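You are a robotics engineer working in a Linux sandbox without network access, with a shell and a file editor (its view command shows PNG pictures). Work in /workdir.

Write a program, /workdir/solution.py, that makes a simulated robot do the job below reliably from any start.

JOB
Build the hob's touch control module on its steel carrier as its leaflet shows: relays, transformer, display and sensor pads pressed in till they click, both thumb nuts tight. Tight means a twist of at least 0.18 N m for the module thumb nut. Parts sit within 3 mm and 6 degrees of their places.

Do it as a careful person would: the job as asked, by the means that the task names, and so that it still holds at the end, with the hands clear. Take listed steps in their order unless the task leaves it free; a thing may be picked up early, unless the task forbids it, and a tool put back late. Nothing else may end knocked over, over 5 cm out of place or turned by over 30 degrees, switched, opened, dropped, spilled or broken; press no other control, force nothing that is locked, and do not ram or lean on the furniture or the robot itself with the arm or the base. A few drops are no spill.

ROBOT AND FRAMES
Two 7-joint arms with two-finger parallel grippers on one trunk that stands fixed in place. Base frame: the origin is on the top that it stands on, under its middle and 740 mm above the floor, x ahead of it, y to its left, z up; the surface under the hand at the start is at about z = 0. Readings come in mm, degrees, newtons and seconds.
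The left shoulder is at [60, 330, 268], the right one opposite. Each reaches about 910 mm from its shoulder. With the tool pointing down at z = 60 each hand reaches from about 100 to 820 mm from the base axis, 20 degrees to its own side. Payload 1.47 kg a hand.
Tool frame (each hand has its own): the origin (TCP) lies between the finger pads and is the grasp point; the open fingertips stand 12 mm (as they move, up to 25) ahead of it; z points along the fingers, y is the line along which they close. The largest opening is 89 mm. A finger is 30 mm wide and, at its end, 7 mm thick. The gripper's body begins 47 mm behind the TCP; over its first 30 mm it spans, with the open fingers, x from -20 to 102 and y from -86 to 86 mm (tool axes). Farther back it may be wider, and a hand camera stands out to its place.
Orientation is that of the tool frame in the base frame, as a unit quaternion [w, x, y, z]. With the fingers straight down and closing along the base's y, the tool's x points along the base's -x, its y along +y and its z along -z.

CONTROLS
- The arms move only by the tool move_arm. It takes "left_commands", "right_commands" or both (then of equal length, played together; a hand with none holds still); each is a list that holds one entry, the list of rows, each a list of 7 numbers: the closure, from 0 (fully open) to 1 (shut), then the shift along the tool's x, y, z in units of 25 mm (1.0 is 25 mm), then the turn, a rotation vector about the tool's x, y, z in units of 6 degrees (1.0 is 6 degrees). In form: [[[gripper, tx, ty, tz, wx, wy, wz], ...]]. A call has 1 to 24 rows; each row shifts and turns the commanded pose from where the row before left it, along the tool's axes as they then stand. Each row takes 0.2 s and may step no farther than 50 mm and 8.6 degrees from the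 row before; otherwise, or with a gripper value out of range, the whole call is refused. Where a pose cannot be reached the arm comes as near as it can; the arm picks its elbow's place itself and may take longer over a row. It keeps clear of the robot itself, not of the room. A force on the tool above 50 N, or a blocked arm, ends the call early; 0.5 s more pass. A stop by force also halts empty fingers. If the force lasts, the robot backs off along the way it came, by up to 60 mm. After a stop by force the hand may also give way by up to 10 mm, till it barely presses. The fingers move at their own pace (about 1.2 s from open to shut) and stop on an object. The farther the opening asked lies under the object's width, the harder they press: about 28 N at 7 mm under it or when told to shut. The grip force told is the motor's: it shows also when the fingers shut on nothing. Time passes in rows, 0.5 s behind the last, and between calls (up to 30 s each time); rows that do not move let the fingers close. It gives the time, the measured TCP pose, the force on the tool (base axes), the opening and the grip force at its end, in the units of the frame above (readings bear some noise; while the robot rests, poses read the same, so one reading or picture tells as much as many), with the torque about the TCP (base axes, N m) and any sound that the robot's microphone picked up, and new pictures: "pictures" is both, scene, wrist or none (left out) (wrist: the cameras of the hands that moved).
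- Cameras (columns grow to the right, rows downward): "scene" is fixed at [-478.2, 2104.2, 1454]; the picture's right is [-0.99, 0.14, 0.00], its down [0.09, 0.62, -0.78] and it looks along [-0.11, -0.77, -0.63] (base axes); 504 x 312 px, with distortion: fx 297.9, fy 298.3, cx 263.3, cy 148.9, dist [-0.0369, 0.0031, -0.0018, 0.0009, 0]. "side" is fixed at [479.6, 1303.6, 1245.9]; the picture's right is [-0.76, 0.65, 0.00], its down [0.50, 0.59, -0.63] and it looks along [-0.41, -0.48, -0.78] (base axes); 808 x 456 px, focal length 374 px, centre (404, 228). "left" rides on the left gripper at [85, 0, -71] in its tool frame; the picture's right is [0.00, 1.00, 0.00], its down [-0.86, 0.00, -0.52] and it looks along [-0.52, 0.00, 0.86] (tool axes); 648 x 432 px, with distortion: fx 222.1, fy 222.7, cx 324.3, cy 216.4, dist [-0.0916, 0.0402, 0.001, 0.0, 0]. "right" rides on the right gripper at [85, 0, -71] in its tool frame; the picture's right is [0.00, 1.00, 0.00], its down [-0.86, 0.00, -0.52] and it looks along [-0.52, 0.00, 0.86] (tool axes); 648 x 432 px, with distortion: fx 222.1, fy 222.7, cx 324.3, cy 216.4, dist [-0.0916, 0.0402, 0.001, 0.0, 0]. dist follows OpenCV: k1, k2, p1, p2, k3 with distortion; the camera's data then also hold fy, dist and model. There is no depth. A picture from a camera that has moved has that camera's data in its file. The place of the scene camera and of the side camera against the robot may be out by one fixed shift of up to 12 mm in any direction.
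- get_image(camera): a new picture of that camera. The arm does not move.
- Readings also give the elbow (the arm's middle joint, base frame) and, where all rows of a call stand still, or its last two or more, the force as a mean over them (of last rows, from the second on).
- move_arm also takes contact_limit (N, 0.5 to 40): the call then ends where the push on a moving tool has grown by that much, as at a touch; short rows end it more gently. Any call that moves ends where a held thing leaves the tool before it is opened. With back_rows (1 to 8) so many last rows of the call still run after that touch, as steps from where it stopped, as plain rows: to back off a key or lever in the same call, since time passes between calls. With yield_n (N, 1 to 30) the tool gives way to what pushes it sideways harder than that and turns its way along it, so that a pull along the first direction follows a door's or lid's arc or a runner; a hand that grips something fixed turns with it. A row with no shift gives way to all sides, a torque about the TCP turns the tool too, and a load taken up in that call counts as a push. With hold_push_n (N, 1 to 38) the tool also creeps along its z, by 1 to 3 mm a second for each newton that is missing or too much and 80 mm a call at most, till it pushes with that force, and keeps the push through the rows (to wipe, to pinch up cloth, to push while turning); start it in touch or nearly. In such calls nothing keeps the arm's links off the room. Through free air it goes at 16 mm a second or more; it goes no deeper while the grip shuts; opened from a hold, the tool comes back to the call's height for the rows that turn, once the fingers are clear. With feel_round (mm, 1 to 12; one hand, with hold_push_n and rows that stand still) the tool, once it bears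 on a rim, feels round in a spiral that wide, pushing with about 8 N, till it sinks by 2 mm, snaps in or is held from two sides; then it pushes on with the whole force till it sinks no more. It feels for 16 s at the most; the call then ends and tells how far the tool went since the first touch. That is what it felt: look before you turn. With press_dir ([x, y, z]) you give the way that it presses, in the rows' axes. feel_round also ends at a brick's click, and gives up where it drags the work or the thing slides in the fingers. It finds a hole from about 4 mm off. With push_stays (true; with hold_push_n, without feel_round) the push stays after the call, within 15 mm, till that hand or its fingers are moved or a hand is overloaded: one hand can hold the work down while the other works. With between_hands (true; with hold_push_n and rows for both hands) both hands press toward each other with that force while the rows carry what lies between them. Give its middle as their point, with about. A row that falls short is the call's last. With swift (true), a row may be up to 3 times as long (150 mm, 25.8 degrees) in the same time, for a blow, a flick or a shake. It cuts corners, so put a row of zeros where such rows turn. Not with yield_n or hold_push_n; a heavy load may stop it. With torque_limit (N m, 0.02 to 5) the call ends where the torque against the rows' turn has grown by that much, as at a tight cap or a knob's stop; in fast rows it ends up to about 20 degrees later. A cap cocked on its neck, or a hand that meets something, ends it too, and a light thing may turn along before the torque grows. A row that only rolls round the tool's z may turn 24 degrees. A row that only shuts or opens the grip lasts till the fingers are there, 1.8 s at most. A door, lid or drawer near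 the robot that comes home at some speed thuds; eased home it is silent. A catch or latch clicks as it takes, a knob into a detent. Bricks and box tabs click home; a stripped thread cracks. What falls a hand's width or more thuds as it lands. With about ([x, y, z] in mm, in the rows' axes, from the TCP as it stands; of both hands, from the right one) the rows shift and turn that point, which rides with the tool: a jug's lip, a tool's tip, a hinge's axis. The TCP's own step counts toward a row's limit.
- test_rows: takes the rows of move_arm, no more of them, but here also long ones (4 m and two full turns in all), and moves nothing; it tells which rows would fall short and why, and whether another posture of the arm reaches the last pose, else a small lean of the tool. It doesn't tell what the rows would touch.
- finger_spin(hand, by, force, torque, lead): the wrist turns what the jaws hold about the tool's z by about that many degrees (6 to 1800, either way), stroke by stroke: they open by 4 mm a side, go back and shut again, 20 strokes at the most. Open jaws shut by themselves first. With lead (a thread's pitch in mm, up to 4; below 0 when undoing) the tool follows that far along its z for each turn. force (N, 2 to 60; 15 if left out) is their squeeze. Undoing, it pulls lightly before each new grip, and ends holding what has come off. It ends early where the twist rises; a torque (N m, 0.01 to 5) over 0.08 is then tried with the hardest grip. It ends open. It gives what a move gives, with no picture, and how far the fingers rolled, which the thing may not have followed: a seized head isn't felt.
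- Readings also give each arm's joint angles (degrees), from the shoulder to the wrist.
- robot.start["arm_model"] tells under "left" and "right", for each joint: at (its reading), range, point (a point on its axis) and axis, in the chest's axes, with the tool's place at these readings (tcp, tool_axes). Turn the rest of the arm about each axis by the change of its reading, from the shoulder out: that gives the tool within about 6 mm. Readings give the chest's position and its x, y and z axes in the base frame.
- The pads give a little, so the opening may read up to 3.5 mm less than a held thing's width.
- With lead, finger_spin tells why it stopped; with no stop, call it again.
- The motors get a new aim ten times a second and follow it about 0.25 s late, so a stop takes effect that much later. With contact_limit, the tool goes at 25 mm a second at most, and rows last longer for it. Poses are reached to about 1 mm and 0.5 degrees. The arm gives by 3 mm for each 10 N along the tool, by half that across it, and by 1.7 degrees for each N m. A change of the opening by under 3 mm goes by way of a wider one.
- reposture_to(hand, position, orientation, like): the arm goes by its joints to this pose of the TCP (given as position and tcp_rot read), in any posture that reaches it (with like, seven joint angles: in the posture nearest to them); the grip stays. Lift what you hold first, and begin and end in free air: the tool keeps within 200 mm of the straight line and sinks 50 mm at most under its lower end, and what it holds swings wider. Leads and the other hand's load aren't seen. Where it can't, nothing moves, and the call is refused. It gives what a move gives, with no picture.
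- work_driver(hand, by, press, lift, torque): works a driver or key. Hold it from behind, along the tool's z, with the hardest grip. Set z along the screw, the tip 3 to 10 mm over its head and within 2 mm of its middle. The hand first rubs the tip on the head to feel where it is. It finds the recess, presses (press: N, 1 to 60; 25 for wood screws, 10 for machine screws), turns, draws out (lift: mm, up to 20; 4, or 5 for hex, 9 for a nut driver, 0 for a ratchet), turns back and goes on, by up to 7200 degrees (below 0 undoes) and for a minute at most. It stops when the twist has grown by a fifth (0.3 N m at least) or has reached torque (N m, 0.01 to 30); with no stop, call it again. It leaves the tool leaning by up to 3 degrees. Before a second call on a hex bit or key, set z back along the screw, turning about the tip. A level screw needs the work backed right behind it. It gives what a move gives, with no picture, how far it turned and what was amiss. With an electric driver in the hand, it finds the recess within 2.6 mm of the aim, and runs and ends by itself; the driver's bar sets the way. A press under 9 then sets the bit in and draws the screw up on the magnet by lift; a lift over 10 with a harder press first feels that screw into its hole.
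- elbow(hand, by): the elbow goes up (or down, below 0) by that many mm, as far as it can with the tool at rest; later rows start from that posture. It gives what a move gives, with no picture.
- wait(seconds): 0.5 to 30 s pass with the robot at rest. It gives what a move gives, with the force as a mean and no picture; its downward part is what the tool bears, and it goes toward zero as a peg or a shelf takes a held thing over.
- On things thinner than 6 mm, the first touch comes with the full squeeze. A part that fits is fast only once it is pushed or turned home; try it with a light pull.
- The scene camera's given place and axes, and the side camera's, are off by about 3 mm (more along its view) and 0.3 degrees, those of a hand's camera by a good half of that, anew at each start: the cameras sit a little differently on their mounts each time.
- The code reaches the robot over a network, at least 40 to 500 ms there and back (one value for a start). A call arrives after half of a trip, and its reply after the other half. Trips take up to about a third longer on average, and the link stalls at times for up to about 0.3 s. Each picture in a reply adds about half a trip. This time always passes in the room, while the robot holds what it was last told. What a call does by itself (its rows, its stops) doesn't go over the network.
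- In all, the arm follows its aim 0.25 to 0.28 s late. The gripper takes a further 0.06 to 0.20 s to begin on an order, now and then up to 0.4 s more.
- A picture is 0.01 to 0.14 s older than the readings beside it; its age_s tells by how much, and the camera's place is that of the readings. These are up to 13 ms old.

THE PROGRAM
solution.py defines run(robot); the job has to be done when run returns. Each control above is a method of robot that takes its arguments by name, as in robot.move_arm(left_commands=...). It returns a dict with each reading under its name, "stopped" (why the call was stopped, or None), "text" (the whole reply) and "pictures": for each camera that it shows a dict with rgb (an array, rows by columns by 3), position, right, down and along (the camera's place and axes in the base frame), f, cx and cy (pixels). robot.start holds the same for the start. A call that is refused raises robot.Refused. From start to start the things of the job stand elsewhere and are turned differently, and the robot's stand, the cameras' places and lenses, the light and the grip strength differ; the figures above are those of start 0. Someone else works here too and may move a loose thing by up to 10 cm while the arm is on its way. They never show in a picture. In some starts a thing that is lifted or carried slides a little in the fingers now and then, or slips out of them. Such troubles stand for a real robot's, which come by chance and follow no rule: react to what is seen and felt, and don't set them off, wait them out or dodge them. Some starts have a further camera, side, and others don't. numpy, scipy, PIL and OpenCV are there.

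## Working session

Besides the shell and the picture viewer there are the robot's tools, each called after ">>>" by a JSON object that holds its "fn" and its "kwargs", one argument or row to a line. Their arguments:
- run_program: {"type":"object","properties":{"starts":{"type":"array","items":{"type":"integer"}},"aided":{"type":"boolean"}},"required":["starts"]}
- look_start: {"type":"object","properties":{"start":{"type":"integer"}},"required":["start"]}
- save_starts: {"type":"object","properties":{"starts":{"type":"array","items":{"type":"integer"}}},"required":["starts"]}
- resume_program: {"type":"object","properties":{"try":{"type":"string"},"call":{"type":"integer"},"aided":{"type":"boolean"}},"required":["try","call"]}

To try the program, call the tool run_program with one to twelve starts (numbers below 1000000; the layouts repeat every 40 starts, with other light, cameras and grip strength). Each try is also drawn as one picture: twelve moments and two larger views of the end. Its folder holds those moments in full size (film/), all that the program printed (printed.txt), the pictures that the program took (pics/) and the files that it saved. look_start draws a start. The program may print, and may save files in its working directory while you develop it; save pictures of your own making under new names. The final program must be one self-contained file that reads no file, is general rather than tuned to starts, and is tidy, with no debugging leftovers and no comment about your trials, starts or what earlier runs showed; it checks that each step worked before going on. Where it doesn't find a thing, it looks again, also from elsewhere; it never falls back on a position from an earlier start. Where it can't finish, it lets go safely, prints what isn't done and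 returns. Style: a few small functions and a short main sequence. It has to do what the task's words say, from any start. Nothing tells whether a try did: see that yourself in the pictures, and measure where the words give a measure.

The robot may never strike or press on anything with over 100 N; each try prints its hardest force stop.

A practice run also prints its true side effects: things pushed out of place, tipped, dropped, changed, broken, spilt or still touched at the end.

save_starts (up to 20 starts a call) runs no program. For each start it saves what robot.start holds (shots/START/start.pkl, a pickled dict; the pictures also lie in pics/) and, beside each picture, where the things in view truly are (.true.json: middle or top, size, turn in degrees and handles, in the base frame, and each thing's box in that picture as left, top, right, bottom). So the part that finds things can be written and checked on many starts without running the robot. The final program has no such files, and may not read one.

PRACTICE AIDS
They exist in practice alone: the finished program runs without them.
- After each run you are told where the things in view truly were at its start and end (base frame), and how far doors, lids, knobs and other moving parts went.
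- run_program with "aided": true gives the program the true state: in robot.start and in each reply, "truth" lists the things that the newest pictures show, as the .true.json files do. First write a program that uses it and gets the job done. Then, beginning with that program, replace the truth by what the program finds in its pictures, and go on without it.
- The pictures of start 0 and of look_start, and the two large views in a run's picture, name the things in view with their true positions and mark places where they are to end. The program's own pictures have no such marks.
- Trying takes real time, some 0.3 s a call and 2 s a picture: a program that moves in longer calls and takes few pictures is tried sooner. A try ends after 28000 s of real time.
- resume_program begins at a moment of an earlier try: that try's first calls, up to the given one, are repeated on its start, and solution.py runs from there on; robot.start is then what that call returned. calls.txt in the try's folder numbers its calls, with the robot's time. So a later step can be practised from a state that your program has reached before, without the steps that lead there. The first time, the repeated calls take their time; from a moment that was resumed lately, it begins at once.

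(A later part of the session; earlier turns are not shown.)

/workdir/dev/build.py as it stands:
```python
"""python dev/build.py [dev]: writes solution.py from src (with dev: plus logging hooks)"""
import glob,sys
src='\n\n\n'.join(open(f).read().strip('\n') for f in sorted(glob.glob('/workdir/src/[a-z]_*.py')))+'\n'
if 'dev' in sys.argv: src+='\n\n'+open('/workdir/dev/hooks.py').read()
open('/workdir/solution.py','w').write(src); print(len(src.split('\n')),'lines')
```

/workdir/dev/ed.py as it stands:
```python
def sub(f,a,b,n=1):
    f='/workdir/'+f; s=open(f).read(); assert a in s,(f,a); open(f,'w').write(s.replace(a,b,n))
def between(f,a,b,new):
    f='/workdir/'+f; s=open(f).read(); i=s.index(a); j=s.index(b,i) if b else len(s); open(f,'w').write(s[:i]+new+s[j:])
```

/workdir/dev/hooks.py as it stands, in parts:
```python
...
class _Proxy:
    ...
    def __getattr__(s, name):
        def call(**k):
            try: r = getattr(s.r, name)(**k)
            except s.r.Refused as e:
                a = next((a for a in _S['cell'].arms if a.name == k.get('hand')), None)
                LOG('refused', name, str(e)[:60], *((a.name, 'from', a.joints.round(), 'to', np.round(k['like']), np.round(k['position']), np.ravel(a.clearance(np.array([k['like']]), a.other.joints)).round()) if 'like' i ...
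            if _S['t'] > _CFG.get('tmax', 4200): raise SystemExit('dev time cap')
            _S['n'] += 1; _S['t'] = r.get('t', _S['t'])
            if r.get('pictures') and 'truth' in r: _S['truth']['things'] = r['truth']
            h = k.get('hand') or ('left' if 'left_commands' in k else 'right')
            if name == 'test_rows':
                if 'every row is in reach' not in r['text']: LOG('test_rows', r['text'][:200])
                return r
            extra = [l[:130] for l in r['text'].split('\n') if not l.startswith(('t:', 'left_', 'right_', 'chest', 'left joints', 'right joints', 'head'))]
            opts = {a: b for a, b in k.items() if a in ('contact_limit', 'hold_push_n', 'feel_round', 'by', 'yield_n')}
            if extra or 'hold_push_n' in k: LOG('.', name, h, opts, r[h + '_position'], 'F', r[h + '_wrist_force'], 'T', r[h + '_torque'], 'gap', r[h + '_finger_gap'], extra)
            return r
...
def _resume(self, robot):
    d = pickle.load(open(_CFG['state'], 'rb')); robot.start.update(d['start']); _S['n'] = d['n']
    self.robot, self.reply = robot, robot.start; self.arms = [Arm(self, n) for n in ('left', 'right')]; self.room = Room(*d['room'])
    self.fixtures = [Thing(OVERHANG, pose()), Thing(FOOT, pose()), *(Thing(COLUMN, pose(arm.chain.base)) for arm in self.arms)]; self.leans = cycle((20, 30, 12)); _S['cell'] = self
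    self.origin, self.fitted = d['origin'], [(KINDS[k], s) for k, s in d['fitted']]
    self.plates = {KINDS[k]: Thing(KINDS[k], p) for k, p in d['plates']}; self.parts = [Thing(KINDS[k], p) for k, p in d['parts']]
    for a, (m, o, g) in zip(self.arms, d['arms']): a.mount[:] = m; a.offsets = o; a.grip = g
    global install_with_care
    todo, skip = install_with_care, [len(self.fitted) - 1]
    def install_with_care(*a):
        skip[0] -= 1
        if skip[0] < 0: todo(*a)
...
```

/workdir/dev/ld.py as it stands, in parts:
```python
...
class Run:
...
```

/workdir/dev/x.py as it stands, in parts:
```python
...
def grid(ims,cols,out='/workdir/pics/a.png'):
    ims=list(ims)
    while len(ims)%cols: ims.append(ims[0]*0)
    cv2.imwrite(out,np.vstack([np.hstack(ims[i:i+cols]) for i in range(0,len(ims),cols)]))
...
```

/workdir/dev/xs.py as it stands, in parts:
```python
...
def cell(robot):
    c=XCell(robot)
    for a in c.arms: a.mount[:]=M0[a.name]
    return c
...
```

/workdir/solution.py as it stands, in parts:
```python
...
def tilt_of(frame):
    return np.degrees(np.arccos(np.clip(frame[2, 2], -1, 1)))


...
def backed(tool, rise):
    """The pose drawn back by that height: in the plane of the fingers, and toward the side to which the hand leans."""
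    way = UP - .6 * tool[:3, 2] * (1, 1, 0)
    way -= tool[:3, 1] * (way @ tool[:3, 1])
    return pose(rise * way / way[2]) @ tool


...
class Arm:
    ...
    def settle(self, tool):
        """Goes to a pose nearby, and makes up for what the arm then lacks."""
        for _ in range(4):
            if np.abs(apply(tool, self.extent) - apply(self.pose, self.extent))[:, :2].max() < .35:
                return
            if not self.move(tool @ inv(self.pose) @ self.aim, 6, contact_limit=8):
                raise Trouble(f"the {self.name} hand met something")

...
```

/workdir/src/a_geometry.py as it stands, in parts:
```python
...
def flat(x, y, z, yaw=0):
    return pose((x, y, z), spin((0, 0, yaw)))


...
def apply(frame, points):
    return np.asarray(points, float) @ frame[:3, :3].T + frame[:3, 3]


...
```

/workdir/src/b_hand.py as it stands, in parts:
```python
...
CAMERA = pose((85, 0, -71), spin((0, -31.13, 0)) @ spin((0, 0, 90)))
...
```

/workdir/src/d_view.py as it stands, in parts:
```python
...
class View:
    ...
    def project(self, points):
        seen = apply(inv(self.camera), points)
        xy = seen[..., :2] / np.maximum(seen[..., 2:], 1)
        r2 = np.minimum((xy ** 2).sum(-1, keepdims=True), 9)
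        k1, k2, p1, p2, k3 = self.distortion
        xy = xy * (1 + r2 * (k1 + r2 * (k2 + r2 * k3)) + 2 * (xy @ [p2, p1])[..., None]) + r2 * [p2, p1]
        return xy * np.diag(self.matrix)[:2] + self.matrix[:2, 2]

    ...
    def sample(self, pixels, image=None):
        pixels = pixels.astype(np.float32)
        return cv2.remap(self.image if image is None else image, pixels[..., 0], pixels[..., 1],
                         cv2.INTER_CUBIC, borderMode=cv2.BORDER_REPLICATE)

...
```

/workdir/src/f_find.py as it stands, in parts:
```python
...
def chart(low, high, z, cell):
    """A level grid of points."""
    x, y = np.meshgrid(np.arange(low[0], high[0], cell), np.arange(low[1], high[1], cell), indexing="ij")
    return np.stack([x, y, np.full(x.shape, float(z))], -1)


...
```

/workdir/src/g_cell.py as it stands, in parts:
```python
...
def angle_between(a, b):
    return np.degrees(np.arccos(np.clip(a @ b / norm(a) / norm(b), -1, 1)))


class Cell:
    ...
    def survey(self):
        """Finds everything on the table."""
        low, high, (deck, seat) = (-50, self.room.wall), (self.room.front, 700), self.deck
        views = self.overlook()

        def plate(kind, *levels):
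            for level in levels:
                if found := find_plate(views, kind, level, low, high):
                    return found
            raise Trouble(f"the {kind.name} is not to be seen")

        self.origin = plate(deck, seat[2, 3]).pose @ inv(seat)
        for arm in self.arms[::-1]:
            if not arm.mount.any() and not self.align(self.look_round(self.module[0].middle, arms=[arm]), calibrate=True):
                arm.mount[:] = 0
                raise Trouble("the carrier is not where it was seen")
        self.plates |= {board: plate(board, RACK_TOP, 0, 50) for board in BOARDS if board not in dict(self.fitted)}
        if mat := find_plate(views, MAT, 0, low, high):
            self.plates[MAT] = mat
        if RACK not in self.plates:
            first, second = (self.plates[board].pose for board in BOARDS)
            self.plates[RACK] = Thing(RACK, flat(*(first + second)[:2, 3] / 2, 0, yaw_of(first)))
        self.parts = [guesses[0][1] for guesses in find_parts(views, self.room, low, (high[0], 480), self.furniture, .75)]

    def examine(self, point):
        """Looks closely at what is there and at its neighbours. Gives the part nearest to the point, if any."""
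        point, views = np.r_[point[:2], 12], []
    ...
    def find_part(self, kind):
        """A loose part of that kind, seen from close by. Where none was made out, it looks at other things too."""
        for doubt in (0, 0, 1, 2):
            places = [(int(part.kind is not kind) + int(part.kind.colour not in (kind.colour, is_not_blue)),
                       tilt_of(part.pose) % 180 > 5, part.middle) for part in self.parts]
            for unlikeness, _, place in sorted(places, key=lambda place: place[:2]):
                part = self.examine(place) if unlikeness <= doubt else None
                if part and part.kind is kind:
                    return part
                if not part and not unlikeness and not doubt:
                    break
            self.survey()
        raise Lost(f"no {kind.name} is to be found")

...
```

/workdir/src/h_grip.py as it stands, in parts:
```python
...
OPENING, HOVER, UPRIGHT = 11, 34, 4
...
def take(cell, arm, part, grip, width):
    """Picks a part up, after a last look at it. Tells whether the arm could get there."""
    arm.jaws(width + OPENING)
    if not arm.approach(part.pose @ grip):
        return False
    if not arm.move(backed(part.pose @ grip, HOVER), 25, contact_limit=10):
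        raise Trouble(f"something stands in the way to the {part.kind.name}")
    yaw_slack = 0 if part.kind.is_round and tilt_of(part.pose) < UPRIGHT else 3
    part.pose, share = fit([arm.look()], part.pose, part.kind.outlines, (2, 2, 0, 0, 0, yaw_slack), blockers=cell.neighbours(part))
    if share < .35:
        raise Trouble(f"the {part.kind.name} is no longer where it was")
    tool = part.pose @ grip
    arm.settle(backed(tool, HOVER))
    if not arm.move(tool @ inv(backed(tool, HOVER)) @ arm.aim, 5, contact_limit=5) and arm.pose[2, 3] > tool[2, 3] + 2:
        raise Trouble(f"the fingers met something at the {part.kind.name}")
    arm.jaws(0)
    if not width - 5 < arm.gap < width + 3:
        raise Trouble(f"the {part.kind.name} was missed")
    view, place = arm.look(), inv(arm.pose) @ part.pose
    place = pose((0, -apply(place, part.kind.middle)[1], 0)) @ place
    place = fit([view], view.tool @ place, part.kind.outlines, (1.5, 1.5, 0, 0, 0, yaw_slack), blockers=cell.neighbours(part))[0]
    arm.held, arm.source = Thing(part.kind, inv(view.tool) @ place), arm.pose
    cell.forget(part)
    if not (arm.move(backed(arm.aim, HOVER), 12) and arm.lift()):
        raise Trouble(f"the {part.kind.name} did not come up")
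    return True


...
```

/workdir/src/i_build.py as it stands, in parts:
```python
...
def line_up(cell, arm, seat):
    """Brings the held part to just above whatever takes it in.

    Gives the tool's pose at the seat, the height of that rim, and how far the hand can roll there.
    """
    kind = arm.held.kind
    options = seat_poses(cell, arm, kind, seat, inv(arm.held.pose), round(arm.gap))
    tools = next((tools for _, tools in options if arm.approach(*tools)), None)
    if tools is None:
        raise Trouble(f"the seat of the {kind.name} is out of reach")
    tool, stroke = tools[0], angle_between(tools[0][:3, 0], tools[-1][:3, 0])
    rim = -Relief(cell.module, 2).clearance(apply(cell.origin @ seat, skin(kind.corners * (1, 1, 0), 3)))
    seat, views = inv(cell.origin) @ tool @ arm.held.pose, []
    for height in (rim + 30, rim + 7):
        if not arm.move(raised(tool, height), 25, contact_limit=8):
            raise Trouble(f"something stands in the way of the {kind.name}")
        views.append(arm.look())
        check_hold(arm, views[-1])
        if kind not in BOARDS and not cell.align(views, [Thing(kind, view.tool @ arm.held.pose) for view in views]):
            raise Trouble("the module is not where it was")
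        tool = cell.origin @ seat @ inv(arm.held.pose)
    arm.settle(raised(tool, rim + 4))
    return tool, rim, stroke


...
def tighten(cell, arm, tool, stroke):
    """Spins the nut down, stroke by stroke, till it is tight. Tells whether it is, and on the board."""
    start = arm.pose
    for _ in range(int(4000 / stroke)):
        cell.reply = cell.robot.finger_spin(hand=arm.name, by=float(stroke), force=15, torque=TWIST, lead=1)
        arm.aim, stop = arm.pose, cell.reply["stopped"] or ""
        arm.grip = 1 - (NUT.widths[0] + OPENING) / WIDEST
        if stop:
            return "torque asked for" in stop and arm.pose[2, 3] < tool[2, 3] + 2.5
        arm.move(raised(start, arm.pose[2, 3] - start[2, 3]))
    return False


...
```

```bash
cd /workdir/dev; python - <<'EOF'
from ld import *
ims=[]
import re
for name in ('038_start4','032_start0','032_start16','032_start2','032_start28','032_start35','032_start27','032_start18'):
    r=Run(name); best=[]
    for i,d in r.meta.items():
        if i<=0 or not d['truth'] or i not in r.file: continue
        for t in d['truth']:
            if 'display' in t['name'] and t['tilt']<3:
                c=np.array(t['centre'],float); eye=(d['tool']@CAMERA)[:3,3]; w=eye-c
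                best.append((w[2]/norm(w)**2*(d['gap']>25),i,c,t['yaw']))
    for _,i,c,yaw in sorted(best,key=lambda b:-b[0])[:1]:
        v=r(i); P=chart((-24,-13),(24,13),7,.1)[...,:].transpose(1,0,2)[::-1]
        im=v.sample(v.project(apply(flat(*c,yaw),P)))
        ims.append(np.clip(255*(np.clip(im[...,::-1],0,255)/255)**.6,0,255).astype(np.uint8))
grid(ims,3)
EOF
```

```text
(no output)
```

View /workdir/pics/a.png

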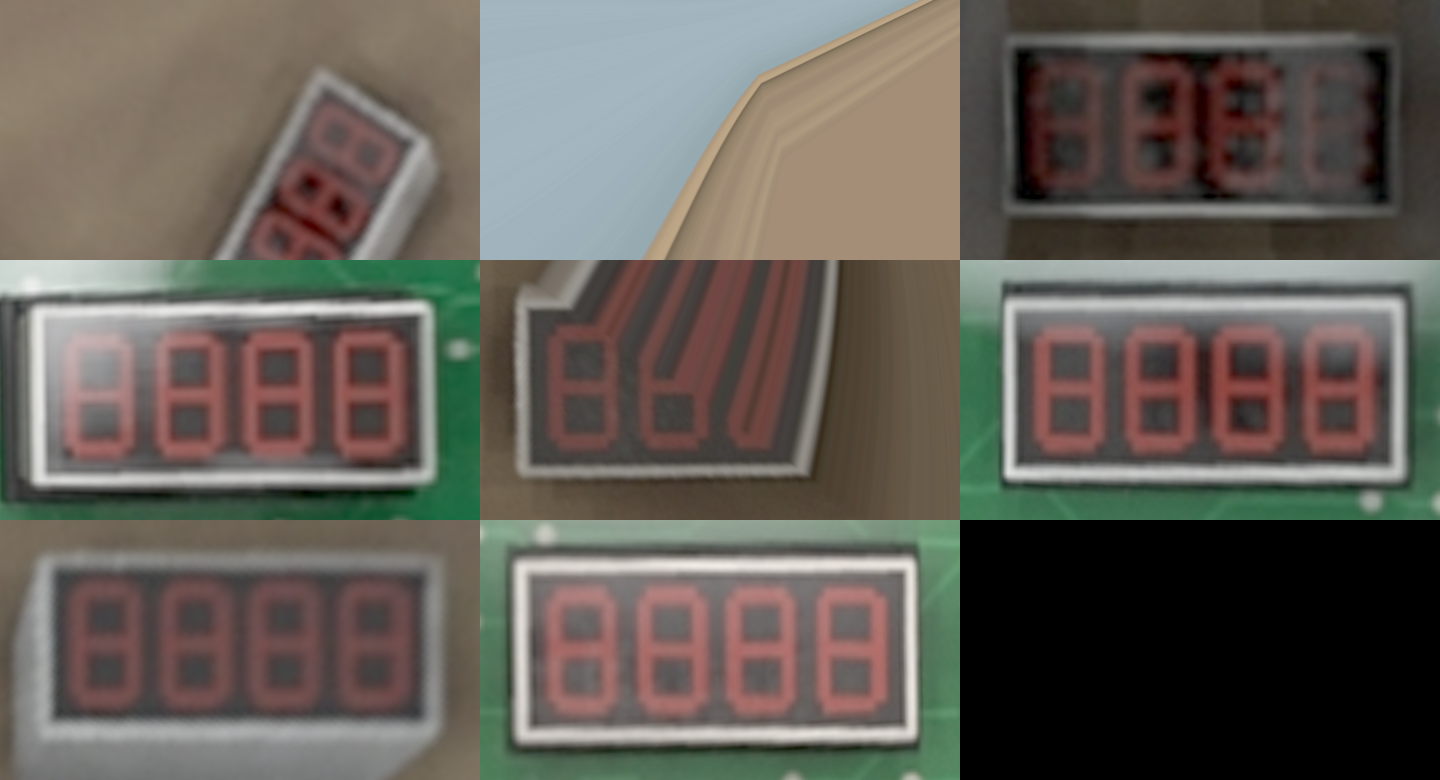

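```bash
cd /workdir/dev; python - <<'EOF'
from ed import *
sub('src/g_cell.py','''        self.leans = cycle((20, 30, 12))
''','''        self.leans, self.untouched = cycle((20, 30, 12)), None
''')
sub('src/g_cell.py','''self.furniture, .75)]
''','''self.furniture, .75)]
        if self.untouched is None:
            self.untouched = [part.middle for part in self.parts]
''')
sub('src/g_cell.py','''        """A loose part of that kind, seen from close by. Where none was made out, it looks at other things too."""
        for doubt in (0, 0, 1, 2):
            places = [(int(part.kind is not kind) + int(part.kind.colour not in (kind.colour, is_not_blue)),
                       tilt_of(part.pose) % 180 > 5, part.middle) for part in self.parts]
            for unlikeness, _, place in sorted(places, key=lambda place: place[:2]):
''','''        """A loose part of that kind, seen from close by; by choice one that has been moved already, else an upright one.

        Where none was made out, it looks at other things too.
        """
        for doubt in (0, 0, 1, 2):
            places = [(int(part.kind is not kind) + int(part.kind.colour not in (kind.colour, is_not_blue)),
                       any(norm(part.middle - place) < 15 for place in self.untouched),
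                       tilt_of(part.pose) % 180 > 5, part.middle) for part in self.parts]
            for unlikeness, *_, place in sorted(places, key=lambda place: place[:3]):
''')
sub('src/h_grip.py','''    tool = part.pose @ grip
    arm.settle(backed(tool, HOVER))
''','''    tool = part.pose @ grip
    cell.untouched = [place for place in cell.untouched if norm(place - part.middle) > 15]
    arm.settle(backed(tool, HOVER))
''')
sub('src/i_build.py','angle_between(tools[0][:3, 0], tools[-1][:3, 0])','round(angle_between(tools[0][:3, 0], tools[-1][:3, 0]))')
sub('src/i_build.py','by=float(stroke)','by=stroke')
sub('src/i_build.py','range(int(4000 / stroke))','range(4000 // stroke)')
sub('dev/hooks.py',"self.leans = cycle((20, 30, 12)); _S['cell'] = self","self.leans = cycle((20, 30, 12)); _S['cell'] = self; self.untouched = [p[:3, 3] + (0, 0, 8) for _, p in d['parts']]")
sub('dev/hooks.py',"            if extra or 'hold_push_n' in k:","            if name == 'finger_spin' and not r['stopped']: _S['spins'] = _S.get('spins', 0) + 1; extra = extra * (_S['spins'] % 8 == 0)\n            if extra or 'hold_push_n' in k:")
sub('dev/hooks.py',"_CFG.get('tmax', 4200)","_CFG.get('tmax', 4500)")
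EOF
cd ..; echo '{}' > dev/cfg.json; python dev/build.py dev; python -c "
import numpy as np; print(type(round(np.degrees(np.float64(1.2)))))"; python -m pyflakes solution.py 2>/dev/null | head
```

```text
1607 lines
<class 'int'>
```

>>> {"fn": "run_program", "kwargs": {
  "starts": [1,3,7,9,10,11,14,25,29,31,32,37],
  "aided": true
}}

```text
start 1: the program ran to its end; ended at 2079 s after 824 calls; force stops 0; side effects: none; picture: runs/039_start1/film.png
truly, at the start (base frame, mm): module carrier middle [245.0, 217.0, 37.0], turned 10.0 degrees; brown power board middle [298.0, 441.0, 28.0], turned -89.0 degrees; green touch board middle [408.0, 442.0, 29.0], turned -89.0 degrees; white spacer middle [367.0, 43.0, 15.0], turned 16.0 degrees; white spacer middle [282.0, -292.0, 7.0], turned -180.0 degrees; blue relay middle [382.0, 105.0, 10.0], turned 91.0 degrees; blue relay middle [165.0, -215.0, 10.0], turned -146.0 degrees; blue relay middle [427.0, -162.0, 19.0], turned -107.0 degrees; blue relay middle [202.0, 67.0, 10.0], turned -131.0 degrees; small transformer middle [486.0, 200.0, 12.0], turned 144.0 degrees; digit display middle [307.0, 49.0, 7.0], turned 16.0 degrees; sensor pad middle [499.0, -184.0, 8.0], turned -161.0 degrees; sensor pad middle [380.0, -182.0, 17.0], turned -18.0 degrees; sensor pad middle [473.0, 119.0, 8.0], turned -122.0 degrees; module thumb nut middle [361.0, -49.0, 16.0], turned -47.0 degrees; module thumb nut middle [421.0, 36.0, 7.0], turned -114.0 degrees
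truly, at the end (base frame, mm): module carrier middle [245.0, 217.0, 37.0], turned 10.0 degrees; brown power board middle [245.0, 218.0, 28.0], turned 10.0 degrees; green touch board middle [246.0, 217.0, 62.0], turned 10.0 degrees; white spacer middle [347.0, 235.0, 42.0], turned 60.0 degrees; blue relay middle [171.0, 205.0, 37.0], turned 10.0 degrees; blue relay middle [201.0, 210.0, 37.0], turned 10.0 degrees; blue relay middle [260.0, 220.0, 37.0], turned 10.0 degrees; blue relay middle [231.0, 215.0, 37.0], turned 10.0 degrees; small transformer middle [304.0, 228.0, 39.0], turned -170.0 degrees; digit display middle [307.0, 49.0, 7.0], turned 16.0 degrees; sensor pad middle [499.0, -184.0, 8.0], turned -161.0 degrees; sensor pad middle [473.0, 119.0, 8.0], turned -122.0 degrees; module thumb nut middle [347.0, 235.0, 69.0], turned 92.0 degrees; module thumb nut middle [142.0, 199.0, 67.0], turned -105.0 degrees
Trying again: there is no room for the relay.
Giving up: a thumb nut does not run down tight. Not fitted: thumb nut, display, sensor pad, sensor pad, sensor pad

start 3: the program ran to its end; ended at 2064 s after 993 calls; force stops 0; side effects: none; picture: runs/039_start3/film.png
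truly, at the start (base frame, mm): module carrier middle [276.0, -60.0, 37.0], turned -91.0 degrees; brown power board middle [278.0, 248.0, 28.0], turned -77.0 degrees; green touch board middle [385.0, 273.0, 29.0], turned -77.0 degrees; white spacer middle [332.0, -331.0, 24.0], turned 15.0 degrees; white spacer middle [160.0, -372.0, 15.0], turned 173.0 degrees; blue relay middle [480.0, -298.0, 10.0], turned 100.0 degrees; blue relay middle [458.0, -116.0, 10.0], turned 120.0 degrees; blue relay middle [361.0, -90.0, 10.0], turned -125.0 degrees; blue relay middle [350.0, -477.0, 19.0], turned -43.0 degrees; small transformer middle [464.0, -486.0, 17.0], turned -50.0 degrees; digit display middle [117.0, -258.0, 7.0], turned 21.0 degrees; sensor pad middle [400.0, -354.0, 17.0], turned 28.0 degrees; module thumb nut middle [306.0, -372.0, 16.0], turned -56.0 degrees; module thumb nut middle [163.0, -509.0, 7.0], turned 107.0 degrees; leaflet middle [625.0, -467.0, 133.0], turned -90.0 degrees; kit board with a blue mat middle [334.0, -360.0, 11.0], turned -90.0 degrees
truly, at the end (base frame, mm): module carrier middle [276.0, -60.0, 37.0], turned -91.0 degrees; brown power board middle [275.0, -60.0, 27.0], turned -91.0 degrees; green touch board middle [275.0, -60.0, 62.0], turned -91.0 degrees; blue relay middle [277.0, 15.0, 37.0], turned -90.0 degrees; blue relay middle [276.0, -15.0, 37.0], turned -91.0 degrees; blue relay middle [275.0, -45.0, 37.0], turned -92.0 degrees; small transformer middle [274.0, -120.0, 39.0], turned 89.0 degrees; digit display middle [275.0, -78.0, 67.0], turned -91.0 degrees; sensor pad middle [277.0, 10.0, 68.0], turned -149.0 degrees; sensor pad middle [273.0, -130.0, 68.0], turned 8.0 degrees; sensor pad middle [276.0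, -25.0, 68.0], turned -108.0 degrees; module thumb nut middle [278.0, 44.0, 67.0], turned 41.0 degrees; module thumb nut middle [273.0, -164.0, 67.0], turned 132.0 degrees

start 7: the program ran to its end; ended at 842 s after 404 calls; force stops 0; side effects: none; picture: runs/039_start7/film.png
truly, at the start (base frame, mm): module carrier middle [175.0, 130.0, 37.0], turned -91.0 degrees; brown power board middle [208.0, 433.0, 28.0], turned -80.0 degrees; green touch board middle [316.0, 453.0, 29.0], turned -80.0 degrees; white spacer middle [211.0, -246.0, 24.0], turned -26.0 degrees; white spacer middle [300.0, -83.0, 24.0], turned -142.0 degrees; blue relay middle [186.0, -77.0, 19.0], turned -105.0 degrees; blue relay middle [381.0, -160.0, 10.0], turned 99.0 degrees; blue relay middle [340.0, 35.0, 10.0], turned 179.0 degrees; blue relay middle [273.0, 96.0, 10.0], turned 161.0 degrees; small transformer middle [248.0, -359.0, 12.0], turned 35.0 degrees; digit display middle [338.0, -227.0, 16.0], turned 30.0 degrees; sensor pad middle [251.0, 161.0, 8.0], turned -165.0 degrees; sensor pad middle [47.0, 131.0, 8.0], turned 7.0 degrees; sensor pad middle [381.0, 29.0, 8.0], turned -162.0 degrees; module thumb nut middle [255.0, -196.0, 16.0], turned 68.0 degrees; module thumb nut middle [394.0, -97.0, 7.0], turned -176.0 degrees
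truly, at the end (base frame, mm): module carrier middle [175.0, 130.0, 37.0], turned -91.0 degrees; brown power board middle [208.0, 433.0, 28.0], turned -80.0 degrees; green touch board middle [316.0, 453.0, 29.0], turned -80.0 degrees; white spacer middle [211.0, -246.0, 24.0], turned -26.0 degrees; white spacer middle [300.0, -83.0, 24.0], turned -142.0 degrees; blue relay middle [186.0, -77.0, 19.0], turned -105.0 degrees; blue relay middle [381.0, -160.0, 10.0], turned 99.0 degrees; blue relay middle [340.0, 35.0, 10.0], turned 179.0 degrees; blue relay middle [273.0, 96.0, 10.0], turned 161.0 degrees; small transformer middle [248.0, -359.0, 12.0], turned 35.0 degrees; digit display middle [338.0, -227.0, 16.0], turned 30.0 degrees; sensor pad middle [251.0, 161.0, 8.0], turned -165.0 degrees; sensor pad middle [47.0, 131.0, 8.0], turned 7.0 degrees; sensor pad middle [381.0, 29.0, 8.0], turned -162.0 degrees; module thumb nut middle [255.0, -196.0, 16.0], turned 68.0 degrees; module thumb nut middle [394.0, -97.0, 7.0], turned -176.0 degrees
Trying again: there is no way to grip the power board.
Trying again: there is no way to grip the power board.
Trying again: there is no way to grip the power board.
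Trying again: there is no way to grip the power board.
Trying again: there is no way to grip the power board.
Trying again: there is no way to grip the power board.
Giving up: the power board could not be fitted. Not fitted: power board, relay, relay, relay, relay, transformer, spacer, spacer, touch board, thumb nut, thumb nut, display, sensor pad, sensor pad, sensor pad

start 9: the program ran to its end; ended at 928 s after 409 calls; force stops 0; side effects: none; picture: runs/039_start9/film.png
truly, at the start (base frame, mm): module carrier middle [155.0, 200.0, 37.0], turned -180.0 degrees; brown power board middle [287.0, 441.0, 28.0], turned -81.0 degrees; green touch board middle [396.0, 459.0, 29.0], turned -81.0 degrees; white spacer middle [336.0, 124.0, 15.0], turned -91.0 degrees; white spacer middle [272.0, -95.0, 24.0], turned -97.0 degrees; blue relay middle [367.0, 179.0, 10.0], turned -108.0 degrees; blue relay middle [251.0, 92.0, 10.0], turned 14.0 degrees; blue relay middle [307.0, -123.0, 19.0], turned -37.0 degrees; blue relay middle [196.0, -190.0, 10.0], turned 1.0 degrees; small transformer middle [271.0, -184.0, 21.0], turned 173.0 degrees; digit display middle [431.0, 84.0, 7.0], turned 11.0 degrees; sensor pad middle [335.0, 57.0, 8.0], turned -169.0 degrees; sensor pad middle [335.0, -253.0, 17.0], turned -90.0 degrees; module thumb nut middle [244.0, 31.0, 7.0], turned 34.0 degrees; module thumb nut middle [261.0, -241.0, 16.0], turned -107.0 degrees; kit board with a blue mat middle [334.0, -160.0, 11.0], turned -90.0 degrees
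truly, at the end (base frame, mm): module carrier middle [155.0, 200.0, 37.0], turned -180.0 degrees; brown power board middle [287.0, 441.0, 28.0], turned -81.0 degrees; green touch board middle [396.0, 459.0, 29.0], turned -81.0 degrees; white spacer middle [336.0, 124.0, 15.0], turned -91.0 degrees; white spacer middle [272.0, -95.0, 24.0], turned -97.0 degrees; blue relay middle [367.0, 179.0, 10.0], turned -108.0 degrees; blue relay middle [251.0, 92.0, 10.0], turned 14.0 degrees; blue relay middle [307.0, -123.0, 19.0], turned -37.0 degrees; blue relay middle [196.0, -190.0, 10.0], turned 1.0 degrees; small transformer middle [271.0, -184.0, 21.0], turned 173.0 degrees; digit display middle [431.0, 84.0, 7.0], turned 11.0 degrees; module thumb nut middle [244.0, 31.0, 7.0], turned 34.0 degrees; module thumb nut middle [261.0, -241.0, 16.0], turned -107.0 degrees
Trying again: there is no way to grip the power board.
Trying again: there is no way to grip the power board.
Trying again: there is no way to grip the power board.
Trying again: there is no way to grip the power board.
Trying again: there is no way to grip the power board.
Trying again: there is no way to grip the power board.
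Giving up: the power board could not be fitted. Not fitted: power board, relay, relay, relay, relay, transformer, spacer, spacer, touch board, thumb nut, thumb nut, display, sensor pad, sensor pad, sensor pad

start 10: the program ran to its end; ended at 1416 s after 782 calls; force stops 0; side effects: none; picture: runs/039_start10/film.png
truly, at the start (base frame, mm): module carrier middle [214.0, 151.0, 37.0], turned -142.0 degrees; brown power board middle [287.0, 438.0, 28.0], turned -83.0 degrees; green touch board middle [396.0, 451.0, 29.0], turned -83.0 degrees; white spacer middle [240.0, -157.0, 24.0], turned -18.0 degrees; white spacer middle [190.0, -4.0, 15.0], turned 38.0 degrees; blue relay middle [181.0, -346.0, 10.0], turned -10.0 degrees; blue relay middle [476.0, -244.0, 10.0], turned -152.0 degrees; blue relay middle [423.0, -248.0, 19.0], turned 115.0 degrees; blue relay middle [230.0, -359.0, 10.0], turned 120.0 degrees; small transformer middle [470.0, 166.0, 12.0], turned -124.0 degrees; digit display middle [223.0, -47.0, 16.0], turned -10.0 degrees; sensor pad middle [421.0, 90.0, 8.0], turned 35.0 degrees; sensor pad middle [431.0, -185.0, 17.0], turned -8.0 degrees; sensor pad middle [381.0, -250.0, 17.0], turned -148.0 degrees; module thumb nut middle [488.0, -52.0, 7.0], turned -103.0 degrees; module thumb nut middle [130.0, -148.0, 7.0], turned 83.0 degrees
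truly, at the end (base frame, mm): module carrier middle [214.0, 152.0, 37.0], turned -142.0 degrees; brown power board middle [213.0, 151.0, 28.0], turned -142.0 degrees; green touch board middle [214.0, 152.0, 62.0], turned -141.0 degrees; blue relay middle [272.0, 198.0, 37.0], turned -143.0 degrees; blue relay middle [248.0, 179.0, 37.0], turned -141.0 degrees; blue relay middle [201.0, 142.0, 37.0], turned -142.0 degrees; small transformer middle [165.0, 114.0, 39.0], turned -142.0 degrees; digit display middle [223.0, -47.0, 16.0], turned -10.0 degrees; module thumb nut middle [488.0, -52.0, 7.0], turned -103.0 degrees; module thumb nut middle [295.0, 216.0, 70.0], turned 136.0 degrees
Trying again: the power board did not go in.
Trying again: the relay did not go in.
Giving up: a thumb nut does not run down tight. Not fitted: thumb nut, thumb nut, display, sensor pad, sensor pad, sensor pad

start 11: the program ran to its end; ended at 762 s after 379 calls; force stops 0; side effects: none; picture: runs/039_start11/film.png
truly, at the start (base frame, mm): module carrier middle [97.0, 152.0, 37.0], turned 18.0 degrees; brown power board middle [229.0, 430.0, 28.0], turned -100.0 degrees; green touch board middle [338.0, 412.0, 29.0], turned -100.0 degrees; white spacer middle [193.0, -161.0, 24.0], turned 2.0 degrees; white spacer middle [250.0, -367.0, 15.0], turned 138.0 degrees; blue relay middle [199.0, -391.0, 10.0], turned 69.0 degrees; blue relay middle [202.0, -38.0, 10.0], turned -130.0 degrees; small transformer middle [410.0, 94.0, 12.0], turned -119.0 degrees; digit display middle [331.0, -115.0, 16.0], turned -96.0 degrees; sensor pad middle [277.0, -250.0, 17.0], turned -137.0 degrees; sensor pad middle [332.0, -3.0, 8.0], turned -154.0 degrees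; sensor pad middle [257.0, -180.0, 17.0], turned -119.0 degrees; module thumb nut middle [250.0, -65.0, 7.0], turned 49.0 degrees; leaflet middle [575.0, -317.0, 133.0], turned -90.0 degrees; leaflet middle [575.0, 110.0, 133.0], turned -90.0 degrees; kit board with a blue mat middle [284.0, -210.0, 11.0], turned -90.0 degrees
truly, at the end (base frame, mm): module carrier middle [97.0, 152.0, 37.0], turned 18.0 degrees; brown power board middle [229.0, 430.0, 28.0], turned -100.0 degrees; green touch board middle [338.0, 412.0, 29.0], turned -100.0 degrees; white spacer middle [193.0, -161.0, 24.0], turned 2.0 degrees; white spacer middle [250.0, -367.0, 15.0], turned 138.0 degrees; blue relay middle [82.0, -42.0, 10.0], turned 31.0 degrees; blue relay middle [199.0, -391.0, 10.0], turned 69.0 degrees; blue relay middle [202.0, -38.0, 10.0], turned -130.0 degrees; small transformer middle [410.0, 94.0, 12.0], turned -119.0 degrees; digit display middle [331.0, -115.0, 16.0], turned -96.0 degrees; sensor pad middle [277.0, -250.0, 17.0], turned -137.0 degrees; sensor pad middle [257.0, -180.0, 17.0], turned -119.0 degrees; module thumb nut middle [92.0, -140.0, 7.0], turned -141.0 degrees; module thumb nut middle [250.0, -65.0, 7.0], turned 49.0 degrees
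Trying again: there is no way to grip the power board.
Trying again: there is no way to grip the power board.
Trying again: there is no way to grip the power board.
Trying again: there is no way to grip the power board.
Trying again: there is no way to grip the power board.
Trying again: there is no way to grip the power board.
Giving up: the power board could not be fitted. Not fitted: power board, relay, relay, relay, relay, transformer, spacer, spacer, touch board, thumb nut, thumb nut, display, sensor pad, sensor pad, sensor pad

start 14: the program ran to its end; ended at 2470 s after 1056 calls; force stops 0; side effects: none; picture: runs/039_start14/film.png
truly, at the start (base frame, mm): module carrier middle [245.0, 156.0, 37.0], turned 169.0 degrees; brown power board middle [302.0, 390.0, 28.0], turned -87.0 degrees; green touch board middle [412.0, 396.0, 29.0], turned -87.0 degrees; white spacer middle [306.0, 37.0, 15.0], turned -167.0 degrees; white spacer middle [180.0, -360.0, 15.0], turned 105.0 degrees; blue relay middle [436.0, 71.0, 10.0], turned 161.0 degrees; blue relay middle [292.0, -98.0, 19.0], turned -155.0 degrees; blue relay middle [293.0, -13.0, 8.0], turned -156.0 degrees; blue relay middle [459.0, -326.0, 10.0], turned 32.0 degrees; small transformer middle [109.0, -11.0, 12.0], turned -20.0 degrees; digit display middle [160.0, -249.0, 7.0], turned 80.0 degrees; sensor pad middle [439.0, 158.0, 8.0], turned -123.0 degrees; sensor pad middle [274.0, 48.0, 8.0], turned 89.0 degrees; sensor pad middle [345.0, -321.0, 8.0], turned 160.0 degrees; module thumb nut middle [153.0, -146.0, 7.0], turned -89.0 degrees; module thumb nut middle [259.0, -256.0, 16.0], turned 93.0 degrees
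truly, at the end (base frame, mm): module carrier middle [245.0, 156.0, 37.0], turned 169.0 degrees; brown power board middle [245.0, 155.0, 27.0], turned 169.0 degrees; green touch board middle [246.0, 155.0, 62.0], turned 169.0 degrees; white spacer middle [346.0, 136.0, 42.0], turned -143.0 degrees; blue relay middle [289.0, 146.0, 37.0], turned 169.0 degrees; blue relay middle [259.0, 152.0, 37.0], turned 169.0 degrees; blue relay middle [318.0, 141.0, 37.0], turned 168.0 degrees; digit display middle [228.0, 158.0, 67.0], turned -10.0 degrees; sensor pad middle [314.0, 142.0, 68.0], turned -156.0 degrees; sensor pad middle [280.0, 148.0, 68.0], turned 148.0 degrees; sensor pad middle [177.0, 168.0, 68.0], turned -110.0 degrees; module thumb nut middle [347.0, 136.0, 67.0], turned -12.0 degrees

start 25: the program ran to its end; ended at 2467 s after 1203 calls; force stops 0; side effects: none; picture: runs/039_start25/film.png
truly, at the start (base frame, mm): module carrier middle [222.0, 179.0, 37.0], turned 169.0 degrees; brown power board middle [327.0, 468.0, 28.0], turned -93.0 degrees; green touch board middle [437.0, 461.0, 29.0], turned -93.0 degrees; white spacer middle [350.0, 55.0, 15.0], turned -19.0 degrees; white spacer middle [346.0, -294.0, 15.0], turned 21.0 degrees; blue relay middle [227.0, -130.0, 19.0], turned 88.0 degrees; blue relay middle [368.0, -188.0, 19.0], turned -54.0 degrees; blue relay middle [393.0, 136.0, 10.0], turned 79.0 degrees; blue relay middle [320.0, -89.0, 19.0], turned -24.0 degrees; small transformer middle [128.0, -91.0, 12.0], turned 168.0 degrees; digit display middle [278.0, -189.0, 16.0], turned 38.0 degrees; sensor pad middle [420.0, -322.0, 8.0], turned -120.0 degrees; sensor pad middle [231.0, -281.0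, 16.0], turned -118.0 degrees; sensor pad middle [476.0, -12.0, 8.0], turned 145.0 degrees; module thumb nut middle [302.0, 69.0, 7.0], turned -172.0 degrees; module thumb nut middle [457.0, -167.0, 10.0], turned -76.0 degrees
truly, at the end (base frame, mm): module carrier middle [222.0, 179.0, 37.0], turned 169.0 degrees; brown power board middle [221.0, 180.0, 27.0], turned 169.0 degrees; green touch board middle [222.0, 179.0, 62.0], turned 169.0 degrees; white spacer middle [324.0, 158.0, 42.0], turned 61.0 degrees; digit display middle [205.0, 182.0, 67.0], turned 169.0 degrees; sensor pad middle [291.0, 165.0, 68.0], turned 39.0 degrees; sensor pad middle [154.0, 192.0, 68.0], turned 101.0 degrees; sensor pad middle [257.0, 172.0, 68.0], turned 124.0 degrees; module thumb nut middle [324.0, 159.0, 67.0], turned -116.0 degrees; module thumb nut middle [120.0, 200.0, 67.0], turned -179.0 degrees
Trying again: the relay did not come up.
Trying again: the left arm was stopped on its way.
Trying again: the thumb nut did not come up.

start 29: the program ran to its end; ended at 860 s after 375 calls; force stops 0; side effects: none; picture: runs/039_start29/film.png
truly, at the start (base frame, mm): module carrier middle [153.0, 201.0, 37.0], turned 6.0 degrees; brown power board middle [306.0, 492.0, 28.0], turned -101.0 degrees; green touch board middle [414.0, 471.0, 29.0], turned -101.0 degrees; white spacer middle [255.0, 52.0, 15.0], turned 121.0 degrees; white spacer middle [422.0, -237.0, 24.0], turned 32.0 degrees; blue relay middle [491.0, -66.0, 10.0], turned -51.0 degrees; blue relay middle [473.0, -265.0, 8.0], turned -159.0 degrees; blue relay middle [414.0, 34.0, 10.0], turned 48.0 degrees; blue relay middle [336.0, 151.0, 10.0], turned -133.0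 degrees; small transformer middle [286.0, -371.0, 12.0], turned 115.0 degrees; digit display middle [370.0, -125.0, 16.0], turned -173.0 degrees; sensor pad middle [497.0, 156.0, 8.0], turned 73.0 degrees; sensor pad middle [402.0, -193.0, 17.0], turned 45.0 degrees; sensor pad middle [184.0, 28.0, 8.0], turned 55.0 degrees; kit board with a blue mat middle [334.0, -160.0, 11.0], turned -90.0 degrees; leaflet middle [625.0, -267.0, 133.0], turned -90.0 degrees
truly, at the end (base frame, mm): module carrier middle [153.0, 201.0, 37.0], turned 6.0 degrees; brown power board middle [306.0, 492.0, 28.0], turned -101.0 degrees; green touch board middle [414.0, 471.0, 29.0], turned -101.0 degrees; white spacer middle [255.0, 52.0, 15.0], turned 121.0 degrees; white spacer middle [422.0, -237.0, 24.0], turned 32.0 degrees; blue relay middle [491.0, -66.0, 10.0], turned -51.0 degrees; blue relay middle [473.0, -265.0, 8.0], turned -159.0 degrees; blue relay middle [414.0, 34.0, 10.0], turned 48.0 degrees; blue relay middle [336.0, 151.0, 10.0], turned -133.0 degrees; small transformer middle [286.0, -371.0, 12.0], turned 115.0 degrees; digit display middle [370.0, -125.0, 16.0], turned -173.0 degrees; sensor pad middle [402.0, -193.0, 17.0], turned 45.0 degrees; sensor pad middle [184.0, 28.0, 8.0], turned 55.0 degrees; module thumb nut middle [124.0, 79.0, 7.0], turned -14.0 degrees
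Trying again: there is no way to grip the power board.
Trying again: there is no way to grip the power board.
Trying again: there is no way to grip the power board.
Trying again: there is no way to grip the power board.
Trying again: there is no way to grip the power board.
Trying again: there is no way to grip the power board.
Giving up: the power board could not be fitted. Not fitted: power board, relay, relay, relay, relay, transformer, spacer, spacer, touch board, thumb nut, thumb nut, display, sensor pad, sensor pad, sensor pad

start 31: the program ran to its end; ended at 1819 s after 1004 calls; force stops 0; side effects: none; picture: runs/039_start31/film.png
truly, at the start (base frame, mm): module carrier middle [138.0, 105.0, 37.0], turned -93.0 degrees; brown power board middle [330.0, 458.0, 28.0], turned -90.0 degrees; green touch board middle [440.0, 459.0, 29.0], turned -90.0 degrees; white spacer middle [278.0, 105.0, 15.0], turned -57.0 degrees; white spacer middle [425.0, 233.0, 15.0], turned -140.0 degrees; blue relay middle [402.0, 25.0, 10.0], turned 125.0 degrees; blue relay middle [115.0, -116.0, 10.0], turned -91.0 degrees; blue relay middle [463.0, 73.0, 10.0], turned -134.0 degrees; blue relay middle [409.0, -213.0, 19.0], turned 131.0 degrees; small transformer middle [365.0, 239.0, 12.0], turned -32.0 degrees; digit display middle [276.0, -134.0, 16.0], turned -70.0 degrees; sensor pad middle [483.0, -154.0, 8.0], turned 140.0 degrees; sensor pad middle [153.0, -88.0, 8.0], turned 102.0 degrees; sensor pad middle [318.0, -167.0, 17.0], turned 167.0 degrees; module thumb nut middle [170.0, -349.0, 7.0], turned -148.0 degrees; module thumb nut middle [484.0, -235.0, 7.0], turned -127.0 degrees
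truly, at the end (base frame, mm): module carrier middle [138.0, 105.0, 37.0], turned -93.0 degrees; brown power board middle [139.0, 105.0, 28.0], turned -92.0 degrees; green touch board middle [440.0, 459.0, 29.0], turned -90.0 degrees; white spacer middle [277.0, 108.0, 15.0], turned -58.0 degrees; white spacer middle [425.0, 233.0, 15.0], turned -140.0 degrees; blue relay middle [142.0, 180.0, 37.0], turned -92.0 degrees; blue relay middle [140.0, 150.0, 37.0], turned 89.0 degrees; blue relay middle [138.0, 90.0, 37.0], turned -94.0 degrees; blue relay middle [139.0, 120.0, 37.0], turned -92.0 degrees; small transformer middle [136.0, 45.0, 39.0], turned 87.0 degrees; digit display middle [276.0, -134.0, 16.0], turned -70.0 degrees; sensor pad middle [483.0, -154.0, 8.0], turned 140.0 degrees; sensor pad middle [153.0, -88.0, 8.0], turned 102.0 degrees; sensor pad middle [318.0, -167.0, 17.0], turned 167.0 degrees; module thumb nut middle [170.0, -349.0, 7.0], turned -148.0 degrees; module thumb nut middle [484.0, -235.0, 7.0], turned -127.0 degrees
Trying again: the seat of the relay is out of reach.
Trying again: the seat of the spacer is out of reach.
Trying again: the seat of the spacer is out of reach.
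Trying again: the seat of the spacer is out of reach.
Trying again: the seat of the spacer is out of reach.
Trying again: the seat of the spacer is out of reach.
Trying again: the seat of the spacer is out of reach.
Giving up: the spacer could not be fitted. Not fitted: spacer, spacer, touch board, thumb nut, thumb nut, display, sensor pad, sensor pad, sensor pad

start 32: the program ran to its end; ended at 3753 s after 1981 calls; force stops 0; side effects: none; picture: runs/039_start32/film.png
truly, at the start (base frame, mm): module carrier middle [221.0, 30.0, 37.0], turned -1.0 degrees; brown power board middle [322.0, 400.0, 28.0], turned -84.0 degrees; green touch board middle [431.0, 412.0, 29.0], turned -84.0 degrees; white spacer middle [504.0, -163.0, 15.0], turned -83.0 degrees; white spacer middle [278.0, -355.0, 7.0], turned -4.0 degrees; blue relay middle [210.0, -382.0, 10.0], turned 160.0 degrees; blue relay middle [407.0, -41.0, 10.0], turned -100.0 degrees; blue relay middle [416.0, -222.0, 19.0], turned 163.0 degrees; blue relay middle [472.0, -332.0, 8.0], turned -19.0 degrees; small transformer middle [211.0, 189.0, 12.0], turned -77.0 degrees; digit display middle [488.0, 133.0, 7.0], turned 140.0 degrees; sensor pad middle [432.0, 114.0, 8.0], turned -118.0 degrees; sensor pad middle [318.0, 179.0, 8.0], turned 4.0 degrees; sensor pad middle [413.0, 5.0, 8.0], turned -81.0 degrees; module thumb nut middle [160.0, -243.0, 7.0], turned 34.0 degrees; module thumb nut middle [346.0, -75.0, 8.0], turned -53.0 degrees
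truly, at the end (base frame, mm): module carrier middle [221.0, 30.0, 37.0], turned -1.0 degrees; brown power board middle [220.0, 31.0, 28.0], turned -1.0 degrees; green touch board middle [431.0, 412.0, 29.0], turned -84.0 degrees; white spacer middle [270.0, -202.0, 24.0], turned 94.0 degrees; white spacer middle [278.0, -355.0, 7.0], turned -4.0 degrees; blue relay middle [205.0, 31.0, 37.0], turned -1.0 degrees; blue relay middle [175.0, 32.0, 37.0], turned -2.0 degrees; blue relay middle [235.0, 31.0, 37.0], turned -1.0 degrees; blue relay middle [145.0, 33.0, 37.0], turned -1.0 degrees; small transformer middle [280.0, 30.0, 39.0], turned -2.0 degrees; digit display middle [488.0, 133.0, 7.0], turned 140.0 degrees; sensor pad middle [413.0, 5.0, 8.0], turned -81.0 degrees; module thumb nut middle [160.0, -243.0, 7.0], turned 34.0 degrees; module thumb nut middle [346.0, -75.0, 8.0], turned -53.0 degrees
Trying again: the relay did not stay where it was laid.
Trying again: the spacer will not stand upright.
Trying again: the spacer will not stand upright.
Trying again: the spacer will not stand upright.
Trying again: the spacer will not stand upright.
Trying again: the spacer will not stand upright.
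Trying again: the spacer will not stand upright.
Giving up: the spacer could not be fitted. Not fitted: spacer, spacer, touch board, thumb nut, thumb nut, display, sensor pad, sensor pad, sensor pad

start 37: the program ran to its end; ended at 1101 s after 707 calls; force stops 0; side effects: none; picture: runs/039_start37/film.png
truly, at the start (base frame, mm): module carrier middle [194.0, 145.0, 37.0], turned -77.0 degrees; brown power board middle [226.0, 480.0, 28.0], turned -102.0 degrees; green touch board middle [334.0, 458.0, 29.0], turned -102.0 degrees; white spacer middle [178.0, -263.0, 24.0], turned 128.0 degrees; white spacer middle [298.0, -302.0, 7.0], turned -179.0 degrees; blue relay middle [337.0, 66.0, 10.0], turned -180.0 degrees; blue relay middle [234.0, -125.0, 19.0], turned 134.0 degrees; blue relay middle [396.0, 56.0, 10.0], turned 138.0 degrees; blue relay middle [328.0, -151.0, 19.0], turned 112.0 degrees; small transformer middle [390.0, 217.0, 12.0], turned -124.0 degrees; digit display middle [125.0, -26.0, 7.0], turned 169.0 degrees; sensor pad middle [378.0, 111.0, 8.0], turned -159.0 degrees; sensor pad middle [415.0, -64.0, 8.0], turned -92.0 degrees; sensor pad middle [326.0, 209.0, 8.0], turned 36.0 degrees; module thumb nut middle [388.0, -185.0, 16.0], turned -25.0 degrees; leaflet middle [575.0, 160.0, 133.0], turned -90.0 degrees
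truly, at the end (base frame, mm): module carrier middle [194.0, 145.0, 37.0], turned -77.0 degrees; brown power board middle [195.0, 144.0, 28.0], turned -76.0 degrees; green touch board middle [334.0, 458.0, 29.0], turned -102.0 degrees; white spacer middle [178.0, -263.0, 24.0], turned 128.0 degrees; white spacer middle [298.0, -302.0, 7.0], turned -179.0 degrees; blue relay middle [337.0, 66.0, 10.0], turned -180.0 degrees; blue relay middle [234.0, -125.0, 19.0], turned 134.0 degrees; blue relay middle [396.0, 56.0, 10.0], turned 140.0 degrees; blue relay middle [328.0, -151.0, 19.0], turned 112.0 degrees; small transformer middle [390.0, 217.0, 12.0], turned -124.0 degrees; digit display middle [125.0, -26.0, 7.0], turned 169.0 degrees; sensor pad middle [455.0, 150.0, 8.0], turned -150.0 degrees; sensor pad middle [415.0, -64.0, 8.0], turned -92.0 degrees; module thumb nut middle [69.0, -177.0, 7.0], turned 17.0 degrees; module thumb nut middle [388.0, -185.0, 16.0], turned -25.0 degrees
Trying again: the seat of the relay is out of reach.
Trying again: the seat of the relay is out of reach.
Trying again: the seat of the relay is out of reach.
Trying again: the seat of the relay is out of reach.
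Trying again: the seat of the relay is out of reach.
Trying again: the seat of the relay is out of reach.
Giving up: the relay could not be fitted. Not fitted: relay, relay, relay, relay, transformer, spacer, spacer, touch board, thumb nut, thumb nut, display, sensor pad, sensor pad, sensor pad
```

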